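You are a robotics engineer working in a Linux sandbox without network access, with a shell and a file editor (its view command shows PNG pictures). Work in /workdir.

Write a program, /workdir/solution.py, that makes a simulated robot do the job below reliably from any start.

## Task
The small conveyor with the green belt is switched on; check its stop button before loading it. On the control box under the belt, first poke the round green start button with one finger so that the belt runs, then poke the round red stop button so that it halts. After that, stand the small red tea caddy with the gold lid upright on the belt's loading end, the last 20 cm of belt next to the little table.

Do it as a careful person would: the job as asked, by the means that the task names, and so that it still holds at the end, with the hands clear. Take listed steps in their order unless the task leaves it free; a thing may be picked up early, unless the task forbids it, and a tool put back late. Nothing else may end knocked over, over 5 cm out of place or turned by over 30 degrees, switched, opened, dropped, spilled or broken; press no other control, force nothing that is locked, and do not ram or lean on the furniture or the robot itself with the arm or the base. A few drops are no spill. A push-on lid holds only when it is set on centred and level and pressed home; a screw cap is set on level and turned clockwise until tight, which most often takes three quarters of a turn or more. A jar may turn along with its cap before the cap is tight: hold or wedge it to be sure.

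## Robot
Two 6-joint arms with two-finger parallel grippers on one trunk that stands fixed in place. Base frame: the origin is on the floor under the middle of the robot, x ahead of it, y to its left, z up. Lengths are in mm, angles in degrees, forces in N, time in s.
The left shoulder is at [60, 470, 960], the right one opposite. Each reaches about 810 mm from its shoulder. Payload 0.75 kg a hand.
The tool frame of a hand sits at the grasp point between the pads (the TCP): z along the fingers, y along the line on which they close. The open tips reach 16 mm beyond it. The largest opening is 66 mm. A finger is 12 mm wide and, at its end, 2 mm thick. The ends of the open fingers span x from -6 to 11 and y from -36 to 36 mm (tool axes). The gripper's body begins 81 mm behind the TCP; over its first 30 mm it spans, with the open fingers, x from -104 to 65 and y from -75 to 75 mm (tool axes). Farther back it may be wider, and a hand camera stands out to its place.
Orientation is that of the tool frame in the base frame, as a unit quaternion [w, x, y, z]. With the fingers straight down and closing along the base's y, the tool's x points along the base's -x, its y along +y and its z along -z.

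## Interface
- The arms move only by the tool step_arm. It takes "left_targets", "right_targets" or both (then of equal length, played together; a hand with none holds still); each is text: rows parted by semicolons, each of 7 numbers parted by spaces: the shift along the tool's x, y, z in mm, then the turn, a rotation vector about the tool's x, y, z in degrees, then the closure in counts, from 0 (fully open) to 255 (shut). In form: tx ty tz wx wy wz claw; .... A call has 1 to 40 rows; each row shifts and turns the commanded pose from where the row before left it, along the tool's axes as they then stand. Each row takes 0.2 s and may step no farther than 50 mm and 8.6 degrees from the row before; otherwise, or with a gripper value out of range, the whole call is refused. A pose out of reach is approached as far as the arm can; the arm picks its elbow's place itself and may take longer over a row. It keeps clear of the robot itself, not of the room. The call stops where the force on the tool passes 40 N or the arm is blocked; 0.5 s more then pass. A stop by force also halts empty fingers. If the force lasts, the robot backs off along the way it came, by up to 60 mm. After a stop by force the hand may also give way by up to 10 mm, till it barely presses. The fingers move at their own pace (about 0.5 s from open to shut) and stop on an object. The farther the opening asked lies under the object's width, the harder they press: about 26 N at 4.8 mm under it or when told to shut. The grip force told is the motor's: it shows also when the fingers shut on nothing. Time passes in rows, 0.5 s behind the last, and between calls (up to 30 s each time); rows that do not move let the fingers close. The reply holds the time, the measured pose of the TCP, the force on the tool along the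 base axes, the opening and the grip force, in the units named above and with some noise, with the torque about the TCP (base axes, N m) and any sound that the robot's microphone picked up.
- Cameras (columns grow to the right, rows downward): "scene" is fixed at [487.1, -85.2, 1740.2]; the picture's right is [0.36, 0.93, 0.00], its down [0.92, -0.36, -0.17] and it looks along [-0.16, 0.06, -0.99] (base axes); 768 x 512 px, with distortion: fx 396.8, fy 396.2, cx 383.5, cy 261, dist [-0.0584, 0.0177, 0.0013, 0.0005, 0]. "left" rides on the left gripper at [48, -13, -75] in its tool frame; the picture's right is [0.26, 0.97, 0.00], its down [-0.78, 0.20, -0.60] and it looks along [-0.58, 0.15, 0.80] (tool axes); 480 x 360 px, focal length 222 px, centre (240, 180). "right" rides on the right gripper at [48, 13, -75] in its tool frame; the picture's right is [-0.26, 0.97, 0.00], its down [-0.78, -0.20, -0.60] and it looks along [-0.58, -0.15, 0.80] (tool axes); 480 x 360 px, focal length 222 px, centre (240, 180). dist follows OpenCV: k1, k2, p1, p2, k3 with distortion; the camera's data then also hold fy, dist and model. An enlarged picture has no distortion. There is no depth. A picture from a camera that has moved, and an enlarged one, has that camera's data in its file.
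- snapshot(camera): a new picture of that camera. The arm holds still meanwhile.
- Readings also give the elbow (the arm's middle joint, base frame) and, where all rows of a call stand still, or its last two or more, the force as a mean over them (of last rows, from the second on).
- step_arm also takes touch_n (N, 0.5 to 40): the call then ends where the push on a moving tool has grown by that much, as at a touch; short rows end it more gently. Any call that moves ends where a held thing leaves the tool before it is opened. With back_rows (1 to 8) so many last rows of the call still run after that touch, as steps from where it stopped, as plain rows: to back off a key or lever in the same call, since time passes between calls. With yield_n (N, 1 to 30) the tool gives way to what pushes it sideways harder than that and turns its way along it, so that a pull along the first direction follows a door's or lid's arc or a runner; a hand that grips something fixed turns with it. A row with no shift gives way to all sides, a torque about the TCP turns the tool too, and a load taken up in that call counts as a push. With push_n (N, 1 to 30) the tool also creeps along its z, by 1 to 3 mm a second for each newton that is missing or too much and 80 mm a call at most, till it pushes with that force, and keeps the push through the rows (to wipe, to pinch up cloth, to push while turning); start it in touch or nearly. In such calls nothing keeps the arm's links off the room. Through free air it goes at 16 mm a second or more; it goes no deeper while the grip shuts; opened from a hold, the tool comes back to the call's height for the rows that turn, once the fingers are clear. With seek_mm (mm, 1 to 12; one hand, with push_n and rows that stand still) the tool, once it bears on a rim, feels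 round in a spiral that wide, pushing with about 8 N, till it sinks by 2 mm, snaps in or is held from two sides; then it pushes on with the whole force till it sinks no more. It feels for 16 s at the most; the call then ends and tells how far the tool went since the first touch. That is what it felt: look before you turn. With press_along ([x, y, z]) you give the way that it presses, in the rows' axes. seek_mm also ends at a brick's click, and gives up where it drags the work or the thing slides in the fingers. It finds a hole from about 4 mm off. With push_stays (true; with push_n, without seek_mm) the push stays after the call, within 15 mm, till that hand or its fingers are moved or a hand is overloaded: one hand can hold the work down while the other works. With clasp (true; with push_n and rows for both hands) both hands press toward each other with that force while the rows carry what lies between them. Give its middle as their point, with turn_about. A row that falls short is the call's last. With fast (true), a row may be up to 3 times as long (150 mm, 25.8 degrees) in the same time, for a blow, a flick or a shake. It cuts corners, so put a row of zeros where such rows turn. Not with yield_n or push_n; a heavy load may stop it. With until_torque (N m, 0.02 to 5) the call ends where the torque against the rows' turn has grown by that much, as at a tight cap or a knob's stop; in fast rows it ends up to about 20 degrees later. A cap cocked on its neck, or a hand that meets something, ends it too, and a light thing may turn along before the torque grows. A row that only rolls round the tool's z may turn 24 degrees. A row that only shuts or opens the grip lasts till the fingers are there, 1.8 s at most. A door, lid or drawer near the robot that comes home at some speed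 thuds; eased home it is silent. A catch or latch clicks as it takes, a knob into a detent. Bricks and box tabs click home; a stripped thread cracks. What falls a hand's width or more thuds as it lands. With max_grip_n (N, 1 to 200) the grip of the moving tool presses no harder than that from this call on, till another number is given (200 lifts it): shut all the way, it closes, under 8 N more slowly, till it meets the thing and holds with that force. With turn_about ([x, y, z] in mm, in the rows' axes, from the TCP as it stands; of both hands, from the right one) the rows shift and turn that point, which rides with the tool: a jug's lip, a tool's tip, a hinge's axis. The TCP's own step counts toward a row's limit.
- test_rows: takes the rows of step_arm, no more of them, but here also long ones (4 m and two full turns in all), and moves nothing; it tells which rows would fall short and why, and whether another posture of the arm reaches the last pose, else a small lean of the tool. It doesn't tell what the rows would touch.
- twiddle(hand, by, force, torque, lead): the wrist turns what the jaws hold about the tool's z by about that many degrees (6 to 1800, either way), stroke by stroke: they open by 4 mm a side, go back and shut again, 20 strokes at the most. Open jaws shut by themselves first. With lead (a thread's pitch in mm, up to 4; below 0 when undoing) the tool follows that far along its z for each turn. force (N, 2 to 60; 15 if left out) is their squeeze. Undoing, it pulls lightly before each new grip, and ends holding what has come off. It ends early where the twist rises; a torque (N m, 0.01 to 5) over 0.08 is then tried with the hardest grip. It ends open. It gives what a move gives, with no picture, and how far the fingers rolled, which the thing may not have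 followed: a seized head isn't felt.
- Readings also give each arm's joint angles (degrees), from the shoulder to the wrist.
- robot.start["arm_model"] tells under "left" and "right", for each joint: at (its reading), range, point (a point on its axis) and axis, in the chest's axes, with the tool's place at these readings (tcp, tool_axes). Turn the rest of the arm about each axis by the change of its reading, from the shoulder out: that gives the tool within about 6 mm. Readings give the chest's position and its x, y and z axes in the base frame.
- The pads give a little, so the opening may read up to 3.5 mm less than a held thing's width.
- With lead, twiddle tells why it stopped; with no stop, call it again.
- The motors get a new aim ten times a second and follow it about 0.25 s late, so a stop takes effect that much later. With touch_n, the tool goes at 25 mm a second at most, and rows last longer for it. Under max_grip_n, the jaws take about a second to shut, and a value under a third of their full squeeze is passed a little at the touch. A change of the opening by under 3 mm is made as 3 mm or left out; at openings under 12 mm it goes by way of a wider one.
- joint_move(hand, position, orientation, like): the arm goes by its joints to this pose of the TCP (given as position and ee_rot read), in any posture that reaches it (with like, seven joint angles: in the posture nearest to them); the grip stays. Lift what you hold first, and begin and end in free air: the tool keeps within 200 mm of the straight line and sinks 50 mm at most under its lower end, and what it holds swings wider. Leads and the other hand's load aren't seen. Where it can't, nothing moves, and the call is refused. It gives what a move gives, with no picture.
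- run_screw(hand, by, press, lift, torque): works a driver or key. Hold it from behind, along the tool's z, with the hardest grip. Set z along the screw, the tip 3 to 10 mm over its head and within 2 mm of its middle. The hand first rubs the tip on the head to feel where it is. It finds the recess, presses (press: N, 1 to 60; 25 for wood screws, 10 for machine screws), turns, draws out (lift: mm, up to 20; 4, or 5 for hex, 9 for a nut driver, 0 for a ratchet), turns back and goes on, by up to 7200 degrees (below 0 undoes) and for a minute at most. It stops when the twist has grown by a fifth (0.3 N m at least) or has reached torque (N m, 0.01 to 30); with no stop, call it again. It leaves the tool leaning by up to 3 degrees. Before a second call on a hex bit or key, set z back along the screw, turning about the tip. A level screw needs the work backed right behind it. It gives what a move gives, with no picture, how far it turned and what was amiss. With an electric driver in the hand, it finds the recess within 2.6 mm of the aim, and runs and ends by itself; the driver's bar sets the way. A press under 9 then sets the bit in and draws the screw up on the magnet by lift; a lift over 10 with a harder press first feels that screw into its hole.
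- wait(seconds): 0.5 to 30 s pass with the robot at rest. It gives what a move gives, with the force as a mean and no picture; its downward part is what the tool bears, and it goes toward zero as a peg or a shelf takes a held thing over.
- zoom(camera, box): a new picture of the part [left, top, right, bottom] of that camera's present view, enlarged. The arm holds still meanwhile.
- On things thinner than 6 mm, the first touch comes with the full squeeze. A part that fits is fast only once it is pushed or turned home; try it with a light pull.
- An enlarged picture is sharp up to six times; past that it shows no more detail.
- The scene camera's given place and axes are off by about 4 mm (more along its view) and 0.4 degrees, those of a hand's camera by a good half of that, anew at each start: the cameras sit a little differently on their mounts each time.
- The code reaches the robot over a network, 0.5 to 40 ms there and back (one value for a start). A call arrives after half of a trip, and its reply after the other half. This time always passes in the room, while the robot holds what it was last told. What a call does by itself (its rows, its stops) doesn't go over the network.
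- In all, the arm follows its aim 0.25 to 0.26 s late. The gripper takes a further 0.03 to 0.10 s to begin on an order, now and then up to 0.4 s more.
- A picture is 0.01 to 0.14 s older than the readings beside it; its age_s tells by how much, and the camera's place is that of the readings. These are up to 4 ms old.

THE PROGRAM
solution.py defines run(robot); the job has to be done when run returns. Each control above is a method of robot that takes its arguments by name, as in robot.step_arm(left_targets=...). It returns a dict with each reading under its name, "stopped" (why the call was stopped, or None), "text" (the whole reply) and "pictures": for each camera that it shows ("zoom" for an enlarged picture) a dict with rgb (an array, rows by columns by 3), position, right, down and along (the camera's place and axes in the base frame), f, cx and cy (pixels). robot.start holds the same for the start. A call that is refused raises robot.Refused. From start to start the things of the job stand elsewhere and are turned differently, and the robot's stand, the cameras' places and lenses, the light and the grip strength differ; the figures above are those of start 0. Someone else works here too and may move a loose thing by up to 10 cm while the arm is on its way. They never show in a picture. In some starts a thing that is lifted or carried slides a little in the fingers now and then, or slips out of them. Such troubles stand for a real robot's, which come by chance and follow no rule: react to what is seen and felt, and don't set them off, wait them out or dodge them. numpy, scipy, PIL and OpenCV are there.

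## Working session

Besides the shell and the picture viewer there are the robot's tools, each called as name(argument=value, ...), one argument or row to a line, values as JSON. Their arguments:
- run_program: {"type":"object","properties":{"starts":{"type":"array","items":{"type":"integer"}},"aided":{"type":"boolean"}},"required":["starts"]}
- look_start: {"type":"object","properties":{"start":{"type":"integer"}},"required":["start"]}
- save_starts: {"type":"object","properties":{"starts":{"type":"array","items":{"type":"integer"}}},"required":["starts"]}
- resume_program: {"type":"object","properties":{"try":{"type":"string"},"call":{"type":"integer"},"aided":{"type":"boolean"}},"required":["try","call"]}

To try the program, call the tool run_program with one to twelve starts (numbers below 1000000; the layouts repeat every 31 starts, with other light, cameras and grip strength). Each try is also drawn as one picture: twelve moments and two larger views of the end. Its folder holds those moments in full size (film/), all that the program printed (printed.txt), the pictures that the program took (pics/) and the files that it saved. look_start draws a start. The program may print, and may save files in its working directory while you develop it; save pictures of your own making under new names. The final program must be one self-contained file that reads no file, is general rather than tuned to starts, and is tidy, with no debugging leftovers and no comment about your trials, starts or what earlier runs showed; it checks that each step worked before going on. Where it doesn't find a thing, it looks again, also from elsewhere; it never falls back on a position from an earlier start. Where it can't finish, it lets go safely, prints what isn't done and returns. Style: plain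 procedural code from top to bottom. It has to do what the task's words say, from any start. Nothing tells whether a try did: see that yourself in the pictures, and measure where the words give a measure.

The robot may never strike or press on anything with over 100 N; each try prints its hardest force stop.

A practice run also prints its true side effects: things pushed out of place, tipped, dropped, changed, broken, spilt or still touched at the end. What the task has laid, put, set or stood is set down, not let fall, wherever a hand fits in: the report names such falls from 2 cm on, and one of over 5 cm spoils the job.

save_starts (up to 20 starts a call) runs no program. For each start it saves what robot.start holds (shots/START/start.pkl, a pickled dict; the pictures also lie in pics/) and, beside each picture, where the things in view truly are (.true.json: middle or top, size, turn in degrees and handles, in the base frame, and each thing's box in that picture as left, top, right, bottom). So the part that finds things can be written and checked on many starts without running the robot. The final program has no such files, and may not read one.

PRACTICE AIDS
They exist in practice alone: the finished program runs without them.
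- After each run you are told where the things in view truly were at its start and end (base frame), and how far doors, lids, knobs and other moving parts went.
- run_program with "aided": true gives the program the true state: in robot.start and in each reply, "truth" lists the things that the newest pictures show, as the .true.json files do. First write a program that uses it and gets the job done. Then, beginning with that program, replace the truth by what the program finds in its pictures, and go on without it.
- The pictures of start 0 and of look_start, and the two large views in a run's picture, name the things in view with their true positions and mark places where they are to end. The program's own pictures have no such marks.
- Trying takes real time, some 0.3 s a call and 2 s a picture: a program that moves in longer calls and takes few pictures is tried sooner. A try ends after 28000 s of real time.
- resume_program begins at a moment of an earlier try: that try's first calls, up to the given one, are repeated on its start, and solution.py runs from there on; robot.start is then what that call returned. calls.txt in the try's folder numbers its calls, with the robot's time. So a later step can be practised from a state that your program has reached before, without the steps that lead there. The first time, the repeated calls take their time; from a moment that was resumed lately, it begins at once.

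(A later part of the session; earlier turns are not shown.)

View /workdir/runs/025_start369/film.png

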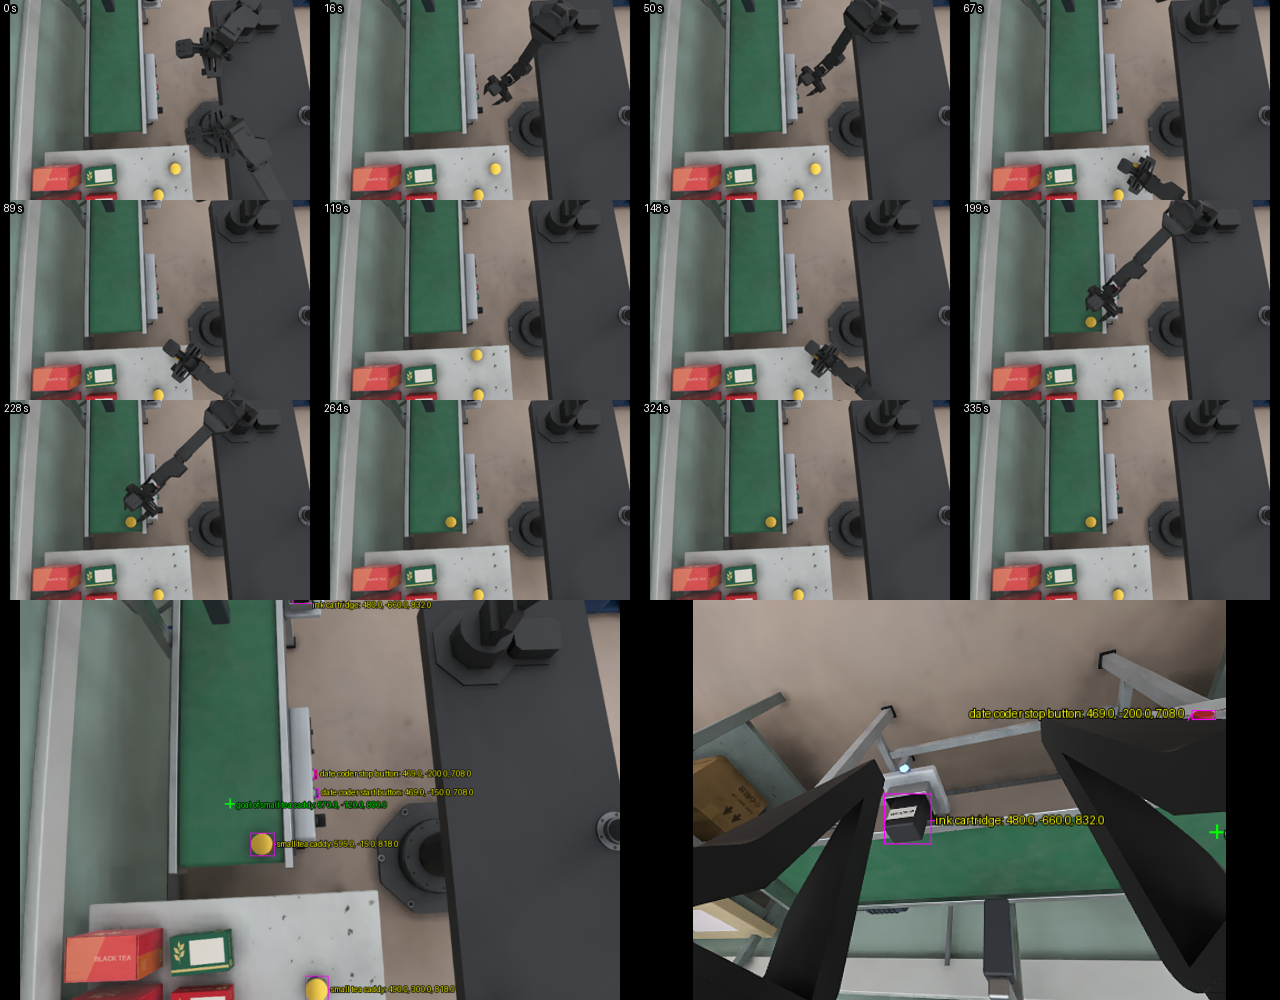

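View /workdir/runs/025_start364/film.png

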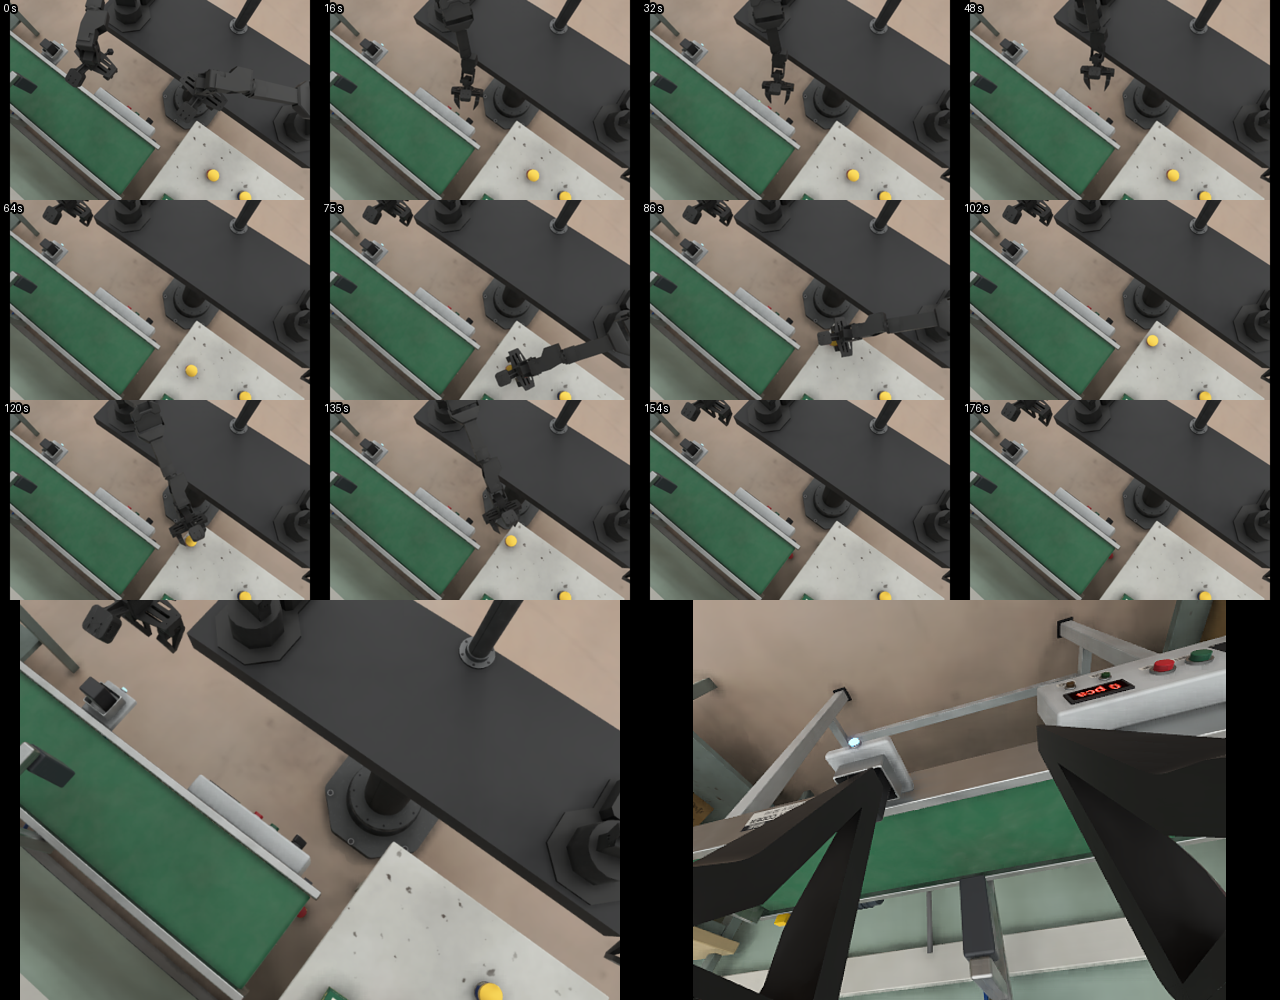

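```bash
cd /workdir && for s in 369 364; do ls runs/025_start$s/pics | grep png | sed 's/.png//' | tr '\n' ' '; echo; sed -n '50,200p' runs/025_start$s/calls.txt | sed 's/ s step_arm//; s/ s snapshot/ S/; s/ s zoom/ Z/' | tr '\n' ';'; echo; done
```

```text
000_left 000_right 000_scene 004_scene 007_right 010_right 013_right 016_right 038_right 041_right 043_right 062_right 066_scene 067_zoom 068_zoom 071_left 074_left 076_left 078_left 080_left 086_left 089_left 111_scene 112_zoom 113_zoom 116_right 119_right 121_right 123_right 125_right 131_right 134_right 143_scene 144_zoom 145_zoom 148_left 150_left 153_left 155_left 157_left 163_left 166_left 190_scene 191_zoom 192_zoom 195_right 197_right 199_right 201_right 204_right 209_right 212_right 221_scene 222_zoom 223_zoom 226_right 228_right 230_right 232_right 234_right 240_scene 241_zoom 242_zoom 245_right 247_right 253_scene 254_zoom 255_zoom 258_right 260_right 262_right 264_right 266_right 272_scene 273_zoom 274_zoom 277_right 279_right 281_right 283_right 285_right 291_scene 292_zoom 293_zoom 296_right 298_right 300_right 302_right 304_right 310_scene 311_zoom 312_zoom 315_right 317_right 319_right 321_right 323_right 329_scene 330_zoom 331_zoom 334_right 337_right 341_scene 342_zoom 343_zoom 346_right 348_right 350_right 352_right 357_scene 358_zoom 359_zoom 362_right 364_right 366_right 368_right 370_right 375_scene 376_zoom 377_zoom 380_right 383_right 387_scene 388_zoom 389_zoom 
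50 49.8;51 50.8;52 51.9;53 51.9 S;54 53.4;55 56.3 s joint_move;56 56.3 S;57 56.7 Z;58 56.8 Z;59 59.3;60 60.2;61 60.2 S;62 61.5;63 61.5 S;64 62.8;65 62.8 S;66 63.8;67 63.9 S;68 64.9;69 64.9 S;70 66.0;71 66.9;72 67.8;73 69.2;74 69.2 S;75 70.4;76 71.4;77 71.4 S;78 72.4;79 73.6;80 74.7;81 75.9;82 77.0;83 78.2;84 79.3;85 80.5;86 81.6;87 82.8;88 83.9;89 85.0;90 85.8;91 87.1;92 88.5;93 89.4;94 92.2;95 92.2 S;96 92.6 Z;97 92.7 Z;98 96.2;99 97.0;100 97.0 S;101 98.5;102 98.6 S;103 99.6;104 99.6 S;105 100.6;106 100.7 S;107 101.7;108 101.7 S;109 102.8;110 103.7;111 104.7;112 106.0;113 106.0 S;114 107.2;115 108.4;116 108.4 S;117 110.5;118 112.0;119 113.4;120 114.6;121 118.5;122 119.3;123 119.3 S;124 119.7 Z;125 119.8 Z;126 122.7;127 123.6;128 123.7 S;129 124.9;130 124.9 S;131 126.0;132 126.0 S;133 127.2;134 127.3 S;135 128.3;136 128.3 S;137 129.3;138 130.3;139 131.2;140 132.6;141 132.6 S;142 133.8;143 135.0;144 135.0 S;145 136.4;146 137.6;147 138.7;148 139.9;149 141.0;150 142.2;151 143.3;152 144.4;153 145.6;154 146.8;155 147.9;156 149.0;157 150.2;158 151.3;159 152.5;160 153.2;161 154.6;162 155.9;163 156.9;164 159.6;165 159.7 S;166 160.0 Z;167 160.1 Z;168 163.6;169 164.4;170 164.4 S;171 165.8;172 165.9 S;173 166.9;174 166.9 S;175 168.0;176 168.0 S;177 169.0;178 169.1 S;179 170.1;180 171.0;181 172.0;182 173.3;183 173.4 S;184 174.6;185 175.7;186 175.8 S;187 176.9;188 179.7;189 181.2;190 182.6;191 183.7;192 187.3;193 188.2;194 188.3 S;195 188.7 Z;196 188.8 Z;197 192.0;198 192.8;199 192.8 S;200 194.3;
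000_left 000_right 000_scene 003_scene 006_right 009_right 012_right 014_right 033_right 036_right 038_right 059_right 062_scene 063_zoom 066_left 068_left 071_left 073_left 078_scene 079_zoom 082_left 085_left 087_left 089_left 091_left 097_left 100_left 124_scene 125_zoom 128_right 131_right 133_right 135_right 137_right 143_right 146_right 154_scene 155_zoom 158_right 160_right 163_right 165_right 167_right 172_right 176_right 184_scene 186_left 188_left 191_left 194_left 197_left 199_left 204_right 207_right 
50 48.4;51 48.4 S;52 49.9;53 52.7 s joint_move;54 52.8 S;55 53.1 Z;56 55.2;57 56.1;58 56.1 S;59 57.7;60 57.8 S;61 58.8;62 58.8 S;63 59.9;64 59.9 S;65 61.3;66 62.2;67 64.3;68 64.3 S;69 64.7 Z;70 67.3;71 68.2;72 68.3 S;73 69.7;74 69.7 S;75 70.7;76 70.7 S;77 71.7;78 71.7 S;79 72.7;80 72.8 S;81 73.8;82 74.7;83 75.6;84 77.0;85 77.0 S;86 78.2;87 79.1;88 79.1 S;89 80.5;90 81.6;91 82.7;92 83.8;93 85.0;94 86.1;95 87.2;96 88.4;97 89.5;98 90.6;99 91.8;100 92.9;101 94.0;102 95.1;103 95.9;104 97.2;105 98.5;106 99.4;107 102.2;108 102.2 S;109 102.5 Z;110 106.0;111 106.7;112 106.7 S;113 107.9;114 108.0 S;115 109.0;116 109.0 S;117 110.0;118 110.0 S;119 111.0;120 111.0 S;121 112.0;122 113.0;123 113.9;124 115.2;125 115.2 S;126 116.4;127 118.4;128 118.4 S;129 120.4;130 121.8;131 122.9;132 126.8;133 127.7;134 127.8 S;135 128.1 Z;136 131.7;137 132.4;138 132.4 S;139 133.6;140 133.7 S;141 134.7;142 134.7 S;143 135.7;144 135.7 S;145 136.7;146 136.7 S;147 137.8;148 138.7;149 139.6;150 140.9;151 140.9 S;152 142.1;153 143.2;154 143.3 S;155 144.4;156 146.6;157 148.5;158 149.8;159 150.8;160 154.3;161 154.3 S;162 157.2;163 157.2 S;164 158.0;165 158.0 S;166 160.4;167 162.1;168 162.1 S;169 162.9;170 162.9 S;171 164.5;172 165.8;173 165.9 S;174 166.7;175 166.7 S;176 168.1;177 171.0;178 171.8;179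 171.8 S;180 172.6;181 173.3;182 173.3 S;183 176.3;
```

```bash
cd /workdir && cat dev/src.py
```

```text
"""Check a conveyor's start and stop buttons, then stand the red tea caddy on its loading end.

The fixed camera gives the lie of the belt, the table and the caddies. The arms' readings are
too coarse to poke or grasp by, so each hand closes in by what its own camera sees.
Lengths are in mm, angles in degrees, forces in N.
"""
import cv2
import numpy as np
from scipy.optimize import least_squares
from scipy.spatial.transform import Rotation
np.set_printoptions(precision=1, suppress=True, linewidth=200)  #D

# The robot.
UP = np.array([0.0, 0.0, 1.0])
SHOULDER = {"left": np.array([60.0, 470.0, 960.0]), "right": np.array([60.0, -470.0, 960.0])}
PARK = {"left": np.array([290.0, 520.0, 1030.0]), "right": np.array([290.0, -500.0, 1030.0])}
EASY_REACH, FULL_REACH = 538.0, 585.0         # shoulder to wrist; a straighter elbow reads large forces
CARRY_REACH = 565.0                           # shoulder to wrist, at most, on the way with the caddy
HANDY_REACH = 680.0                           # shoulder to caddy, level, where the hands pass it on
HAND_LENGTH = 200.0                           # wrist to TCP
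FINGERTIP = np.array([-6.0, -34.0, 16.0])     # leading corner of the finger that pokes (tool axes)
HAND_OUTLINE = np.array([[0, y * side, z] for side in (-1, 1) for y, z in
                         ((36, 16), (46, 0), (56, -18), (67, -36), (75, -81))]
                        + [[65, y, -81] for y in (-25, 0, 25)], float)
OPEN, SHUT = 0, 255

# The things' sizes.
BENCH_HEIGHT = 800.0                          # for rough places only; eye and touch find the rest
CADDY_RADIUS, CADDY_HEIGHT = 24.0, 36.0
LID_HEIGHT, LID_OVERHANG = 10.0, 0.7
GRIP_DEPTH = 10.0                             # the TCP goes this far under the top of the lid
LIFT = 32.0                                   # the caddy is carried low, just clear of the belt's rails
BUTTON_RADIUS = {"green": 11.4, "red": 12.1}
BUTTON_HEIGHT = 7.0
LOADING_LENGTH = 200.0

# The plan view that is made of the fixed camera's picture: rows run along x, columns along y.
MAP_ORIGIN = np.array([150.0, -800.0])
MAP_SHAPE = (420, 800)
CELL = 2.0


# ---------------------------------------------------------------- geometry

def unit(vector):
    return vector / np.linalg.norm(vector)


def heading(vector):
    return np.degrees(np.arctan2(vector[1], vector[0]))


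def attitude(yaw, pitch):
    """Tool axes for fingers that point along yaw, pitch below level, and close level."""
    return Rotation.from_euler("ZY", [yaw, 90 + pitch], degrees=True).as_matrix()


def turned(degrees):
    return Rotation.from_euler("z", degrees, degrees=True).as_matrix()


def levelling(axis):
    """The smallest rotation that stands this axis upright."""
    return Rotation.align_vectors([UP], [axis])[0].as_matrix()


def project(picture, points):
    """The pixels at which these points show."""
    offset = np.asarray(points, float) - picture["position"]
    depth = np.maximum(offset @ picture["along"], 1.0)
    x, y = offset @ picture["right"] / depth, offset @ picture["down"] / depth
    if "dist" in picture:
        k1, k2, p1, p2, k3 = picture["dist"]
        r2 = x * x + y * y
        gain = 1 + k1 * r2 + k2 * r2 ** 2 + k3 * r2 ** 3
        x, y = (x * gain + 2 * p1 * x * y + p2 * (r2 + 2 * x * x),
                y * gain + 2 * p2 * x * y + p1 * (r2 + 2 * y * y))
    return np.stack([picture["cx"] + picture["f"] * x,
                     picture["cy"] + picture.get("fy", picture["f"]) * y], -1)


def rays(picture, pixels):
    """The unit directions in which a hand camera sees these pixels."""
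    x, y = (pixels[:, :1] - picture["cx"]) / picture["f"], (pixels[:, 1:] - picture["cy"]) / picture["f"]
    directions = picture["along"] + x * picture["right"] + y * picture["down"]
    return directions / np.linalg.norm(directions, axis=1, keepdims=True)


def circle(count):
    angles = np.linspace(0, 2 * np.pi, count, endpoint=False)
    return np.stack([np.cos(angles), np.sin(angles)], -1)


def rims(top, axis, radius, height, taper=0.0):
    """Points on both rims of a cylinder whose foot is narrower by the taper."""
    first = unit(np.cross(axis, np.eye(3)[np.argmin(np.abs(axis))]))
    rim = circle(72) @ np.array([first, np.cross(axis, first)])
    return top + np.vstack([radius * rim, (radius - taper) * rim - height * axis])


# ---------------------------------------------------------------- pictures

def balanced(rgb, sample=None):
    """The picture, lightly smoothed, with the pale parts of the sample (or its own) made grey."""
    image, sample = (cv2.GaussianBlur(source, (0, 0), 0.7).astype(np.float32) + 4
                     for source in (rgb, rgb if sample is None else sample))
    lowest = sample.min(-1)
    pale = sample[(lowest >= np.percentile(lowest, 94)) & (sample.max(-1) < 257)]
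    if len(pale) < 200:
        return image
    white = np.median(pale, axis=0)
    return image * np.clip(white.mean() / white, 0.8, 1.25).astype(np.float32)


def colour_masks(image):
    r, g, b = np.moveaxis(image, -1, 0)
    return {"red": (r > 1.9 * g) & (r > 1.7 * b) & (r > 45),
            "green": (g > 1.4 * r) & (g > 1.1 * b) & (g > 28),
            "blue": (b > 1.5 * r) & (b > 1.2 * g),
            "gold": (g > np.minimum(1.55 * b, b + 65)) & (r > 0.92 * g) & (r < 1.5 * g) & (g > 60),
            "dark": (image.max(-1) < 0.35 * np.percentile(g, 90)) & (image.max(-1) < 1.45 * image.min(-1))}


def morph(mask, operation, radius):
    disc = cv2.getStructuringElement(cv2.MORPH_ELLIPSE, (2 * int(radius) + 1,) * 2)
    return cv2.morphologyEx(mask.astype(np.uint8), operation, disc) > 0


def outlines(mask, least_area):
    """The outlines of a mask's blobs, the largest first."""
    contours, _ = cv2.findContours(mask.astype(np.uint8), cv2.RETR_EXTERNAL, cv2.CHAIN_APPROX_NONE)
    contours = sorted((c for c in contours if cv2.contourArea(c) >= least_area), key=cv2.contourArea)
    return [c[:, 0].astype(np.float32) for c in reversed(contours)]


def hull_mask(shape, pixels):
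    corners = cv2.convexHull(np.clip(np.round(pixels), -5000, 5000).astype(np.int32))
    return cv2.fillConvexPoly(np.zeros(shape, np.uint8), corners, 1) > 0


def cylinder_mask(picture, top, axis, radius, height):
    return hull_mask(picture["rgb"].shape[:2], project(picture, rims(top, axis, radius, height)))


def solidity(outline):
    return cv2.contourArea(outline) / max(cv2.contourArea(cv2.convexHull(outline)), 1)


def hidden_parts(masks):
    """Where an outline may be cut off by a finger or by the picture's edge."""
    hidden = morph(morph(masks["dark"], cv2.MORPH_OPEN, 2), cv2.MORPH_DILATE, 4)
    hidden[:2] = hidden[-2:] = hidden[:, :2] = hidden[:, -2:] = True
    return hidden


def fit_cylinder(picture, outline, hidden, radius, height, axis, taper=0.0):
    """Place a cylinder of known size so that its silhouette matches the outline.

    Gives the middle of its top, its axis and the misfit; None if too little of it shows.
    """
    directions = circle(32).T
    extent = outline @ directions
    farthest = outline[extent.argmax(0)].astype(int)
    free = ~hidden[farthest[:, 1], farthest[:, 0]]
    if free.sum() < 14:
        return None
    sight = rays(picture, outline)
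    middle = unit(sight.mean(0))
    distance = np.hypot(radius, height / 3) / np.arccos((sight @ middle).min())

    def misfit(guess):
        model = project(picture, rims(guess[:3], unit(axis + guess[3:]), radius, height, taper)) @ directions
        gaps = (model.max(0) - extent.max(0) - 0.5)[free] * distance / picture["f"]
        return np.concatenate([gaps, 2 * guess[3:]])

    guess = np.concatenate([picture["position"] + distance * middle + axis * height / 2, np.zeros(3)])
    fit = least_squares(misfit, guess, loss="soft_l1", f_scale=0.4, x_scale=[1, 1, 1, 0.02, 0.02, 0.02],
                        max_nfev=40)
    return fit.x[:3], unit(axis + fit.x[3:]), np.abs(fit.fun[:-3]).mean()


def buttons_in(picture, facing):
    """The round red and green things in a hand camera's picture, placed as if they were buttons."""
    masks = colour_masks(balanced(picture["rgb"]))
    hidden = hidden_parts(masks)
    found = {"green": [], "red": []}
    for colour in found:
        for outline in outlines(masks[colour], 90)[:12]:
            if solidity(outline) < 0.9:
                continue
            fit = fit_cylinder(picture, outline, hidden, BUTTON_RADIUS[colour], BUTTON_HEIGHT, facing)
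            if fit and fit[2] < 0.55 and fit[1] @ facing > 0.9:
                found[colour].append(fit[0])
    return found


def lamp_in(picture, buttons, facing):
    """Whether the RUN lamp beside the buttons is lit; None if it doesn't show."""
    image = balanced(picture["rgb"])
    r, g, b = np.moveaxis(image, -1, 0)
    middle = (buttons["green"] + buttons["red"]) / 2
    glowing = picture["rgb"][..., 1] > 235
    unlit = (g > 1.3 * r) & (g > 1.2 * b)
    for lit, mask in ((True, glowing), (False, unlit)):
        for outline in outlines(mask, 30):
            sight = rays(picture, outline)
            points = picture["position"] + sight * ((middle - picture["position"]) @ facing / (sight @ facing))[:, None]
            centre = points.mean(0)
            radii = np.linalg.norm(points - centre, axis=1)
            if not (3.5 < radii.mean() < 10.5 and radii.std() < 0.25 * radii.mean() and solidity(outline) > 0.85
                    and 60 < np.linalg.norm(centre - middle) < 180 and abs(centre[2] - middle[2]) < 50):
                continue
            spot = hull_mask(g.shape, outline)
            halo = morph(spot, cv2.MORPH_DILATE, 3) & ~spot
            if not lit or np.mean(g[halo]) > 1.08 * np.mean(r[halo] + b[halo]) / 2:
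                return lit
    return None


def fit_caddy(picture, image, hidden, top, axis):
    """Better a caddy's rough place by its whole silhouette, taken at half its contrast.

    Gives the lid's middle and the axis; None if there is no caddy within some millimetres of that place.
    """
    warmth = image[..., 0] - image[..., 2]
    warm = warmth > np.maximum(cv2.dilate(warmth, cv2.getStructuringElement(cv2.MORPH_ELLIPSE, (7, 7))) / 2, 22)
    core = cylinder_mask(picture, top - 3 * axis, axis, CADDY_RADIUS - 4, CADDY_HEIGHT - 8)
    room = cylinder_mask(picture, top + 4 * axis, axis, CADDY_RADIUS + 5, CADDY_HEIGHT + 8)
    bodies = outlines(morph(core | (warm & room), cv2.MORPH_OPEN, 2), 1)
    fit = bodies and fit_cylinder(picture, bodies[0], hidden | ~morph(room, cv2.MORPH_ERODE, 2),
                                  CADDY_RADIUS, CADDY_HEIGHT, axis, LID_OVERHANG)
    if VERBOSE: print("      whole", fit and str(fit[0]) + str(fit[1] * 100) + str(round(fit[2], 2)))  #D
    return fit[:2] if fit and fit[2] < 0.35 else None


def caddies_in(picture):
    """The red caddies with a gold lid in a hand camera's picture: the lid's middle and the axis of each."""
    image = balanced(picture["rgb"])
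    masks = colour_masks(image)
    hidden = hidden_parts(masks)
    found = []
    for blob in outlines(morph(masks["gold"], cv2.MORPH_OPEN, 2), 250)[:6]:
        filled = cv2.fillPoly(np.zeros(hidden.shape, np.uint8), [blob.astype(np.int32)], 1)
        lids = outlines(morph(filled, cv2.MORPH_OPEN, 0.15 * np.sqrt(filled.sum())), 200)
        lid = lids and fit_cylinder(picture, lids[0], hidden, CADDY_RADIUS, LID_HEIGHT, UP)
        if not lid or lid[2] > 0.8:
            continue
        top, axis, _ = lid
        wall = cylinder_mask(picture, top - 14 * axis, axis, CADDY_RADIUS, CADDY_HEIGHT - 14)
        wall &= ~hull_mask(hidden.shape, lids[0]) & ~masks["dark"]
        red = (masks["red"] & wall).sum()
        if red >= max(0.12 * wall.sum(), 2 * (masks["blue"] & wall).sum(), 15):
            found.append(fit_caddy(picture, image, hidden, top, axis) or (top, axis))
    return found


# ---------------------------------------------------------------- the view from above

def map_points(height):
    rows, columns = np.indices(MAP_SHAPE)
    return np.stack([MAP_ORIGIN[0] + CELL * rows, MAP_ORIGIN[1] + CELL * columns, np.full(MAP_SHAPE, height)], -1)


def map_values(grid, points):
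    cells = np.clip(np.round((points[..., :2] - MAP_ORIGIN) / CELL).astype(int), 0, np.array(MAP_SHAPE) - 1)
    return grid[cells[..., 0], cells[..., 1]]


def from_map(pixel, height):
    return np.array([*(MAP_ORIGIN + CELL * np.array(pixel[::-1])), height])


def plan_view(picture, image, height):
    """The picture laid out on a level plane; black where the camera doesn't see."""
    pixels = project(picture, map_points(height)).astype(np.float32)
    return cv2.remap(image, pixels[..., 0], pixels[..., 1], cv2.INTER_LINEAR)


def distance_to(mask):
    return CELL * np.minimum(cv2.distanceTransform((~mask).astype(np.uint8), cv2.DIST_L2, 5), max(MAP_SHAPE))


def find_belt(plan):
    """The belt's loading end, which is the one with a pale table top beyond it, and that top's colour."""
    blobs = outlines(morph(colour_masks(plan)["green"], cv2.MORPH_OPEN, 8), 40000 / CELL ** 2)
    if not blobs:
        return None
    corners = np.array([from_map(c, BENCH_HEIGHT) for c in cv2.boxPoints(cv2.minAreaRect(blobs[0]))])
    short, long = sorted((corners[1] - corners[0], corners[2] - corners[1]), key=np.linalg.norm)
    middle = corners.mean(0)
    across = unit(short) * np.sign(short @ middle)
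    offsets = np.mgrid[90:220:5, -150:100:5].reshape(2, -1).T
    ends = []
    for way in (-1, 1):
        end, along = middle - way * long / 2, way * unit(long)
        patch = map_values(plan, end + offsets @ np.array([-along, across]))
        patch = patch[(patch.max(-1) < 1.15 * patch.min(-1)) & (patch.min(-1) > 90)]
        ends.append((len(patch), end, along, patch))
    count, end, along, patch = max(ends, key=lambda entry: entry[0])
    if count < 80:
        return None
    return {"end": end, "along": along, "across": across, "width": np.linalg.norm(short),
            "table_colour": np.median(patch, axis=0)}


def find_table(plan, colour):
    """Masks of the table's top and of the things that stand on it."""
    ratio = np.log(np.maximum(cv2.blur(plan, (3, 3)), 1) / colour)
    bare = (np.ptp(ratio, axis=-1) < 0.085) & (ratio[..., 1] > -0.45)
    bare = morph(morph(bare | colour_masks(plan)["gold"], cv2.MORPH_OPEN, 2), cv2.MORPH_CLOSE, 7)
    blobs = outlines(morph(bare, cv2.MORPH_OPEN, 12), 15000 / CELL ** 2)
    near = [blob for blob in blobs if from_map(blob.min(0), 0)[0] < FULL_REACH]
    if not near:
        return None, None
    table = hull_mask(MAP_SHAPE, near[0])
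    coloured = plan.max(-1) > 1.5 * plan.min(-1)
    things = coloured | (table & ~bare & plan.any(-1))
    return table, morph(things & table, cv2.MORPH_OPEN, 2) | morph(things, cv2.MORPH_OPEN, 8) & beyond(table)


def beyond(table):
    """The strip behind the table's bare part, where things hide its top."""
    return np.maximum.accumulate(table, axis=0) & ~table


def find_lids(picture, image):
    """The middles of the round gold lids at a caddy's height."""
< truncated lines 329-585 >
...axes):
    """How far the low parts of the open hand keep from other things as it comes down on a caddy."""
    parts = np.vstack([top - GRIP_DEPTH * UP + (HAND_OUTLINE - [0, 0, back]) @ axes.T for back in (0, 20, 40)])
    return map_values(room, parts[parts[:, 2] < top[2] + 28]).min()


def swivel_between(hand, start, end):
    return heading(end - SHOULDER[hand]) - heading(start - SHOULDER[hand])


def plan_grasp(hand, top, goal, room):
    """Tool axes in which this hand can take the caddy and, swung round, set it down at the goal; or None.

    The pitch is the same at both ends, which keeps the caddy upright. Steep, straight ahead and
    with a bent elbow is preferred, unless something stands where the fingers would go.
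    """
    options = []
    for pitch in range(76, 39, -2):
        for swivel in range(-45, 46, 5) if pitch > 56 else range(-10, 11, 5):
            ends = [(place, attitude(heading(place - SHOULDER[hand]) + swivel, pitch)) for place in (top, goal)]
            stretch = max(wrist_distance(hand, *end) for end in ends)
            if stretch < FULL_REACH:
                clearance = min(hand_clearance(room, *end) for end in ends)
                score = min(clearance, 22) + 0.3 * pitch - 0.1 * abs(swivel) - 0.4 * max(stretch - EASY_REACH, 0)
                options.append((score, ends[0][1]))
    return max(options, key=lambda option: option[0])[1] if options else None


def belt_spot(belt, top):
    """Where the lid is to be on the loading end: clear of the roller, and about as far out as the pick."""
    spots = np.array([belt["end"] + 0.6 * LOADING_LENGTH * belt["along"] + offset * belt["across"]
                      for offset in range(-40, 11, 10)]) + CADDY_HEIGHT * UP
    return spots[np.argmin(np.abs(reach_of("right", spots) - reach_of("right", top)))]


def relay_spot(scene, room):
    """Where the lid is to be when the hands pass the caddy on: on a free part of the table, near the belt."""
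    spots = map_points(BENCH_HEIGHT + CADDY_HEIGHT)
    costs = (np.linalg.norm(spots - scene["belt"]["end"], axis=-1)
             + 5 * np.maximum(reach_of("right", spots) - HANDY_REACH, 0)
             + 50 * np.maximum(CADDY_RADIUS + 35 - room, 0)
             + 500 * np.maximum(CADDY_RADIUS + 20 - distance_to(~scene["table"]), 0))
    return spots[np.unravel_index(costs.argmin(), MAP_SHAPE)]


def crossing(scene, axes):
    """Where the right hand leaves the table and meets the belt, for the shortest way over open floor."""
    belt, spots = scene["belt"], map_points(BENCH_HEIGHT + CADDY_HEIGHT)
    in_reach = reach_of("right", spots) < CARRY_REACH + HAND_LENGTH * np.linalg.norm(axes[:2, 2])
    over_table = in_reach & (distance_to(~scene["table"]) > 20)
    over_belt = (in_reach & ((spots - belt["end"]) @ belt["along"] > CADDY_RADIUS + 12)
                 & (np.abs((spots - belt["end"]) @ belt["across"]) < belt["width"] / 2 - CADDY_RADIUS - 14))
    if not (over_table.any() and over_belt.any()):
        return []
    meeting = spots[over_belt][distance_to(over_table)[over_belt].argmin()]
    return [spots[over_table][np.linalg.norm(spots[over_table] - meeting, axis=-1).argmin()], meeting]


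def plan_transfer(scene, top):
    """The next move of the caddy: onto the belt if the right hand can get it, else to that hand's side."""
    camera = scene["picture"]["position"]
    image = camera + (top - camera) * (camera[2] - BENCH_HEIGHT) / (camera[2] - top[2])
    own = [np.linalg.norm(map_points(place[2]) - place, axis=-1) < CADDY_RADIUS + 14 for place in (top, image)]
    room = distance_to(scene["things"] & ~own[0] & ~own[1])
    goals = {"right": belt_spot(scene["belt"], top), "left": relay_spot(scene, room)}
    handy = reach_of("right", top) < reach_of("right", goals["left"]) + 25
    for hand in ("right", "left") if handy else ("left", "right"):
        axes = plan_grasp(hand, top, goals[hand], room)
        if axes is not None:
            crosses = hand == "right" and map_values(scene["table"], top)
            route = (crossing(scene, axes) if crosses else []) + [goals[hand]]
            clearances = map_values(room, np.linspace([top] + route[:-1], route, 40))
            crowded = clearances.min() < min(map_values(room, top) - 4, CADDY_RADIUS + 35)
            height, leeway = (CADDY_HEIGHT + 16, 0) if crowded else (LIFT, 25)
            return {"hand": hand, "axes": axes, "top": top, "route": route, "lift": height, "leeway": leeway}
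    return None


def on_loading_end(belt, top):
    offset = top - belt["end"]
    return (0.4 * LOADING_LENGTH < offset @ belt["along"] < LOADING_LENGTH - CADDY_RADIUS - 6
            and abs(offset @ belt["across"]) < belt["width"] / 2 - CADDY_RADIUS - 15)


def sight_caddy(rig, hand, expected):
    """The red caddy nearest to where it is expected, in this hand's camera: its lid and axis; or None.

    The axis tells how the hand leans from its readings, and the lid's place is corrected for that.
    """
    here = position_of(rig, hand)
    found = [(here + levelling(axis) @ (top - here), axis) for top, axis in caddies_in(look(rig, hand))]
    found = [(top, axis) for top, axis in found if axis[2] > 0.96 and abs(top[2] - expected[2]) < 60]
    return min(found, key=lambda caddy: np.linalg.norm(caddy[0] - expected)) if found else None


def hover(rig, hand, top, axes, distance=130):
    """Hold the open hand at a distance from a place, pointing at it; gives the red caddy if it shows."""
    for back, aside in ((distance, 0), (distance + 20, 35)):
        goal = top - GRIP_DEPTH * UP - back * axes[:, 2] + aside * axes[:, 1]
        if position_of(rig, hand)[2] > goal[2] + 50:
            step(rig, hand, goal + 40 * UP - position_of(rig, hand), axes)
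        move(rig, hand, goal, axes, within=12)
        caddy = sight_caddy(rig, hand, top)
        if caddy:
            return caddy
    return None


def times_doubted(doubts, top):
    return sum(np.linalg.norm(top - place) < 8 for place in doubts)


def locate_caddy(rig, scene, doubts):
    """The middle of the red caddy's lid: from above, or else with the hands' cameras. None if not found.

    From straight above all caddies look alike, so a lid counts less where a hand has looked in vain.
    """
    scores = [min(redness(rig["robot"], scene["picture"], lid), 40) - 25 * times_doubted(doubts, lid)
              - np.linalg.norm(lid - scene["belt"]["end"]) / 100 for lid in scene["lids"]]
    if VERBOSE: print("lids", scene["lids"], np.array(scores))  #D
    if scores and max(scores) > -40:
        return scene["lids"][int(np.argmax(scores))]
    middle = map_points(BENCH_HEIGHT + CADDY_HEIGHT)[scene["table"]].mean(0)
    places = [("left", middle + offset * scene["belt"]["along"]) for offset in (180, 0, -150)]
    for hand, place in places + [("right", belt_spot(scene["belt"], middle))]:
        caddy = hover(rig, hand, place, attitude(heading(place - SHOULDER[hand]), 64), 200)
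        park(rig, hand)
        if caddy:
            return np.array([*caddy[0][:2], middle[2]])
    return None


def close_in(rig, hand, caddy, axes):
    """Bring the open fingers round the caddy, looking again on the way. False if it has got away.

    All steps go the same way, so that the joints' play is taken up early and stays so.
    """
    top, axis = caddy
    for back in (104, 82, 62, 44, 28, 14, 0):
        if back > 70:
            trimmed = axes @ (levelling(axis) @ axes_of(rig, hand)).T @ rig["axes"][hand]
        for _ in range(4 if back else 2):
            offset = GRIP_DEPTH * UP + back * axes[:, 2]
            step(rig, hand, top - offset - position_of(rig, hand), trimmed, pace=12)
            seen = sight_caddy(rig, hand, top) if back > 40 else (top, axis)
            if not seen or np.linalg.norm(seen[0] - top) > 22:
                return False
            top, axis = seen
            miss = np.linalg.norm((top - offset - position_of(rig, hand)) @ axes * [1, 2, 1])
            if VERBOSE: print("   stage", back, "top", top, "miss", (top - offset - position_of(rig, hand)) @ axes, "axis", axis * 100)  #D
            if miss < 6 + 0.12 * back:
                break
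        if miss > 13 + 0.2 * back:
            return False
    return True


def holding(rig, hand, least=20):
    return least < rig["now"][hand + "_grip_width"] < 2 * CADDY_RADIUS + 7


def lift(rig, hand, height):
    """Lift the gripped caddy. False if its red wall has shifted in the hand's camera, as it does in a slide."""
    picture = look(rig, hand)
    wall = cylinder_mask(picture, position_of(rig, hand) - 4 * UP, UP, CADDY_RADIUS + 3, CADDY_HEIGHT - 8)
    wall &= colour_masks(balanced(picture["rgb"]))["red"]
    rise(rig, hand, height)
    kept = wall & colour_masks(balanced(look(rig, hand)["rgb"]))["red"]
    if VERBOSE: print("HELD", hand, "kept %.2f of %d" % (kept.sum() / max(wall.sum(), 1), wall.sum()))  #D
    return kept.sum() >= 0.6 * wall.sum()


def carry(rig, hand, poses, leeway):
    """Take the held caddy through these poses, on arcs round the shoulder. False if it is lost or held up.

    Friction makes the hand ride high while the arm stretches, so it is aimed lower then, by the leeway at most.
    """
    sunk = 0
    for goal, axes in poses:
        sink = np.clip(reach_of(hand, goal) - reach_of(hand, position_of(rig, hand)), 0, leeway)
        for _ in range(5):
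            shift = (goal - position_of(rig, hand)) * [1, 1, 0]
            if not holding(rig, hand) or np.linalg.norm(shift) < 9:
                break
            step(rig, hand, shift + (sunk - sink) * UP, axes, pace=32, curved=True)
            sunk = sink
    return holding(rig, hand) and np.linalg.norm((poses[-1][0] - position_of(rig, hand))[:2]) < 20


def set_down(rig, hand, level):
    """Lower the caddy till a surface bears it, which is expected with the TCP at this level."""
    start = position_of(rig, hand)[2]
    free, pressed = np.inf, 0
    for _ in range(45):
        before = position_of(rig, hand)[2]
        if not holding(rig, hand) or before < level - 28:
            break
        size = 8 if before > level + 22 else 3
        step(rig, hand, -size * UP, pause=2)
        height, bearing = position_of(rig, hand)[2], force_on(rig, hand)[2]
        if VERBOSE: print("   over", round(height - level, 1), "bearing", bearing, "free", free)  #D
        if before - height > 0.7 * size and height < start - 8:
            free, pressed = bearing, 0
        else:
            pressed += size - (before - height)
        if bearing > min(free + 6, 24) and height < level + 30:
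            step(rig, hand, min(pressed, 12) * UP)
            return True
    return False


def transfer(rig, plan):
    """Grip the caddy that is between the fingers and stand it where planned. True if it was set down.

    It goes back where it stood if it slides in the lift or can't be set down at the goal.
    """
    hand, top = plan["hand"], plan["top"]
    set_claw(rig, hand, SHUT)
    origin, axes = position_of(rig, hand), rig["axes"][hand]
    standing = False
    if holding(rig, hand, 2 * CADDY_RADIUS - 7):
        firm = lift(rig, hand, origin[2] + plan["lift"])
        for route in (plan["route"], plan["route"][-2::-1] + [top]) if firm else ([top],):
            rise(rig, hand, origin[2] + plan["lift"])
            poses = [(origin + place - top, turned(swivel_between(hand, top, place)) @ axes) for place in route]
            standing = carry(rig, hand, poses, plan["leeway"]) and set_down(rig, hand, origin[2])
            if standing or not holding(rig, hand):
                break
    set_claw(rig, hand, OPEN)
    return standing


def load_caddy(rig):
    """Stand the red caddy on the loading end. Gives what went wrong, or None.

    Every round begins with a fresh look, so a caddy that was moved or has slipped is taken anew.
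    """
    doubts, standing = [], True
    for rounds_left in range(14, -1, -1):
        scene = survey(rig)
        if not scene:
            return "the belt and the table can't be made out"
        top = locate_caddy(rig, scene, doubts)
        if top is None:
            return "the red caddy was not found standing on the table or the belt"
        if VERBOSE: print("caddy at", top, "from end", round((top - scene["belt"]["end"]) @ scene["belt"]["along"]), round((top - scene["belt"]["end"]) @ scene["belt"]["across"]))  #D
        if standing and on_loading_end(scene["belt"], top):
            return None
        plan = rounds_left and plan_transfer(scene, top)
        if not plan:
            break
        if VERBOSE: print("plan", plan["hand"], top, "to", *plan["route"], "lift", plan["lift"], "swivel", round(heading(plan["axes"][:, 2]) - heading(top - SHOULDER[plan["hand"]])), "pitch", round(np.degrees(np.arcsin(-plan["axes"][2, 2]))), "wrist", round(wrist_distance(plan["hand"], top, plan["axes"])))  #D
        caddy = hover(rig, plan["hand"], top, plan["axes"])
        if VERBOSE: print("HOVER off", caddy and caddy[0] - top)  #D
        if not caddy or np.linalg.norm((caddy[0] - top)[:2]) > (45 if times_doubted(doubts, top) else 30):
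            doubts.append(top)
        elif close_in(rig, plan["hand"], caddy, plan["axes"]):
            if VERBOSE: print("GRASP", plan["hand"], "tcp-scene", position_of(rig, plan["hand"]) - top + GRIP_DEPTH * UP)  #D
            standing = transfer(rig, plan)
    return "the caddy could not be stood on the loading end"


def run(robot):
    rig = {"robot": robot, "now": robot.start, "claw": {"left": OPEN, "right": OPEN}}
    rig["axes"] = {hand: axes_of(rig, hand) for hand in SHOULDER}
    scene = survey(rig)
    if not scene:
        print("Not done: the belt was not found, so the buttons are not checked and the caddy is not loaded.")
        return
    trouble = test_buttons(rig, scene["belt"])
    leave_panel(rig, scene["belt"])
    if trouble:
        park(rig, "right")
        print(f"Not done: {trouble}, so the caddy is not loaded.")
        return
    trouble = load_caddy(rig)
    if trouble:
        print(f"Not done: the buttons are checked, but {trouble}.")
    else:
        print("Done: the belt ran and stopped, and the red caddy stands on its loading end.")
VERBOSE = True  #D
def trace(rig, hand, shift):  #D
    r = rig["now"]  #D
    extra = [l for l in r["text"].split("\n") if not l.startswith(("left_", "right_", "chest", "time", "right joints", "left joints"))]  #D
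    tr = [str(t["centre"]) + str(t["tilt"]) for t in r.get("truth", []) if t["name"] == "small tea caddy"][:1] + [t["now"] for t in r.get("truth", []) if "button" in t["name"] and t["now"] > 0.05]  #D
    print(f"t={r['time']} {hand[0]} d={shift} p={position_of(rig, hand)} F={force_on(rig, hand)} w={r[hand + '_grip_width']} q={np.array(r[hand + '_joint angles']).round().astype(int)}", r["stopped"] or "", extra or "", tr or "")  #D
import builtins  #D
def print(*a):  #D
    with open("log.txt", "a") as f: builtins.print(*a, file=f)  #D
    if str(a[0]).startswith(("Done", "Not done")): builtins.print(*a)  #D
```

```bash
cd /workdir && ls runs/025_start369 && sed -n 185,260p runs/025_start369/calls.txt | cut -c1-220 && cat dev/probe_depth.py
```

```text
calls.txt
film
film.png
pics
printed.txt
solution.py
185 175.7 s step_arm
186 175.8 s snapshot
187 176.9 s step_arm
188 179.7 s step_arm
189 181.2 s step_arm
190 182.6 s step_arm
191 183.7 s step_arm
192 187.3 s step_arm
193 188.2 s step_arm
194 188.3 s snapshot
195 188.7 s zoom
196 188.8 s zoom
197 192.0 s step_arm
198 192.8 s step_arm
199 192.8 s snapshot
200 194.3 s step_arm
201 194.3 s snapshot
202 195.3 s step_arm
203 195.4 s snapshot
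204 196.4 s step_arm
205 196.4 s snapshot
206 197.5 s step_arm
207 197.5 s snapshot
208 198.9 s step_arm
209 200.1 s step_arm
210 203.4 s step_arm
211 204.4 s step_arm
212 204.4 s snapshot
213 204.8 s zoom
214 204.9 s zoom
215 208.2 s step_arm
216 208.9 s step_arm
217 208.9 s snapshot
218 210.4 s step_arm
219 210.4 s snapshot
220 211.8 s step_arm
221 213.0 s step_arm
222 216.1 s step_arm
223 216.9 s step_arm
224 216.9 s snapshot
225 217.3 s zoom
226 217.4 s zoom
227 220.7 s step_arm
228 221.4 s step_arm
229 221.5 s snapshot
230 222.7 s step_arm
231 222.7 s snapshot
232 223.8 s step_arm
233 223.8 s snapshot
234 224.8 s step_arm
235 224.9 s snapshot
236 225.9 s step_arm
237 225.9 s snapshot
238 227.3 s step_arm
239 228.5 s step_arm
240 231.8 s step_arm
241 232.8 s step_arm
242 232.8 s snapshot
243 233.2 s zoom
244 233.3 s zoom
245 236.6 s step_arm
246 237.5 s step_arm
247 237.5 s snapshot
248 238.8 s step_arm
249 238.8 s snapshot
250 240.0 s step_arm
251 240.1 s snapshot
252 241.1 s step_arm
253 241.1 s snapshot
254 242.2 s step_arm
255 242.2 s snapshot
256 243.6 s step_arm
257 244.8 s step_arm
258 248.1 s step_arm
259 249.1 s step_arm
260 249.1 s snapshot
import sys
lower, goal = float(sys.argv[1]), sys.argv[2]
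src = open('/workdir/dev/src.py').read()
src = src.replace("def run(robot):", "def run_all(robot):")
src += f'''
def run(robot):
    rig = {{"robot": robot, "now": robot.start, "claw": {{"left": OPEN, "right": OPEN}}}}
    rig["axes"] = {{hand: axes_of(rig, hand) for hand in SHOULDER}}
    hand = "right"
    here = position_of(rig, hand)
    if {lower}:
        for _ in range(3):
            step(rig, hand, here - {lower} * UP - position_of(rig, hand), pace=12)
    top = position_of(rig, hand) + GRIP_DEPTH * UP
    print("ok", transfer(rig, dict(hand=hand, top=top, goal=np.array({goal}), lift=LIFT)))
    look(rig, hand)
'''
open('/workdir/solution.py', 'w').write(src)
```

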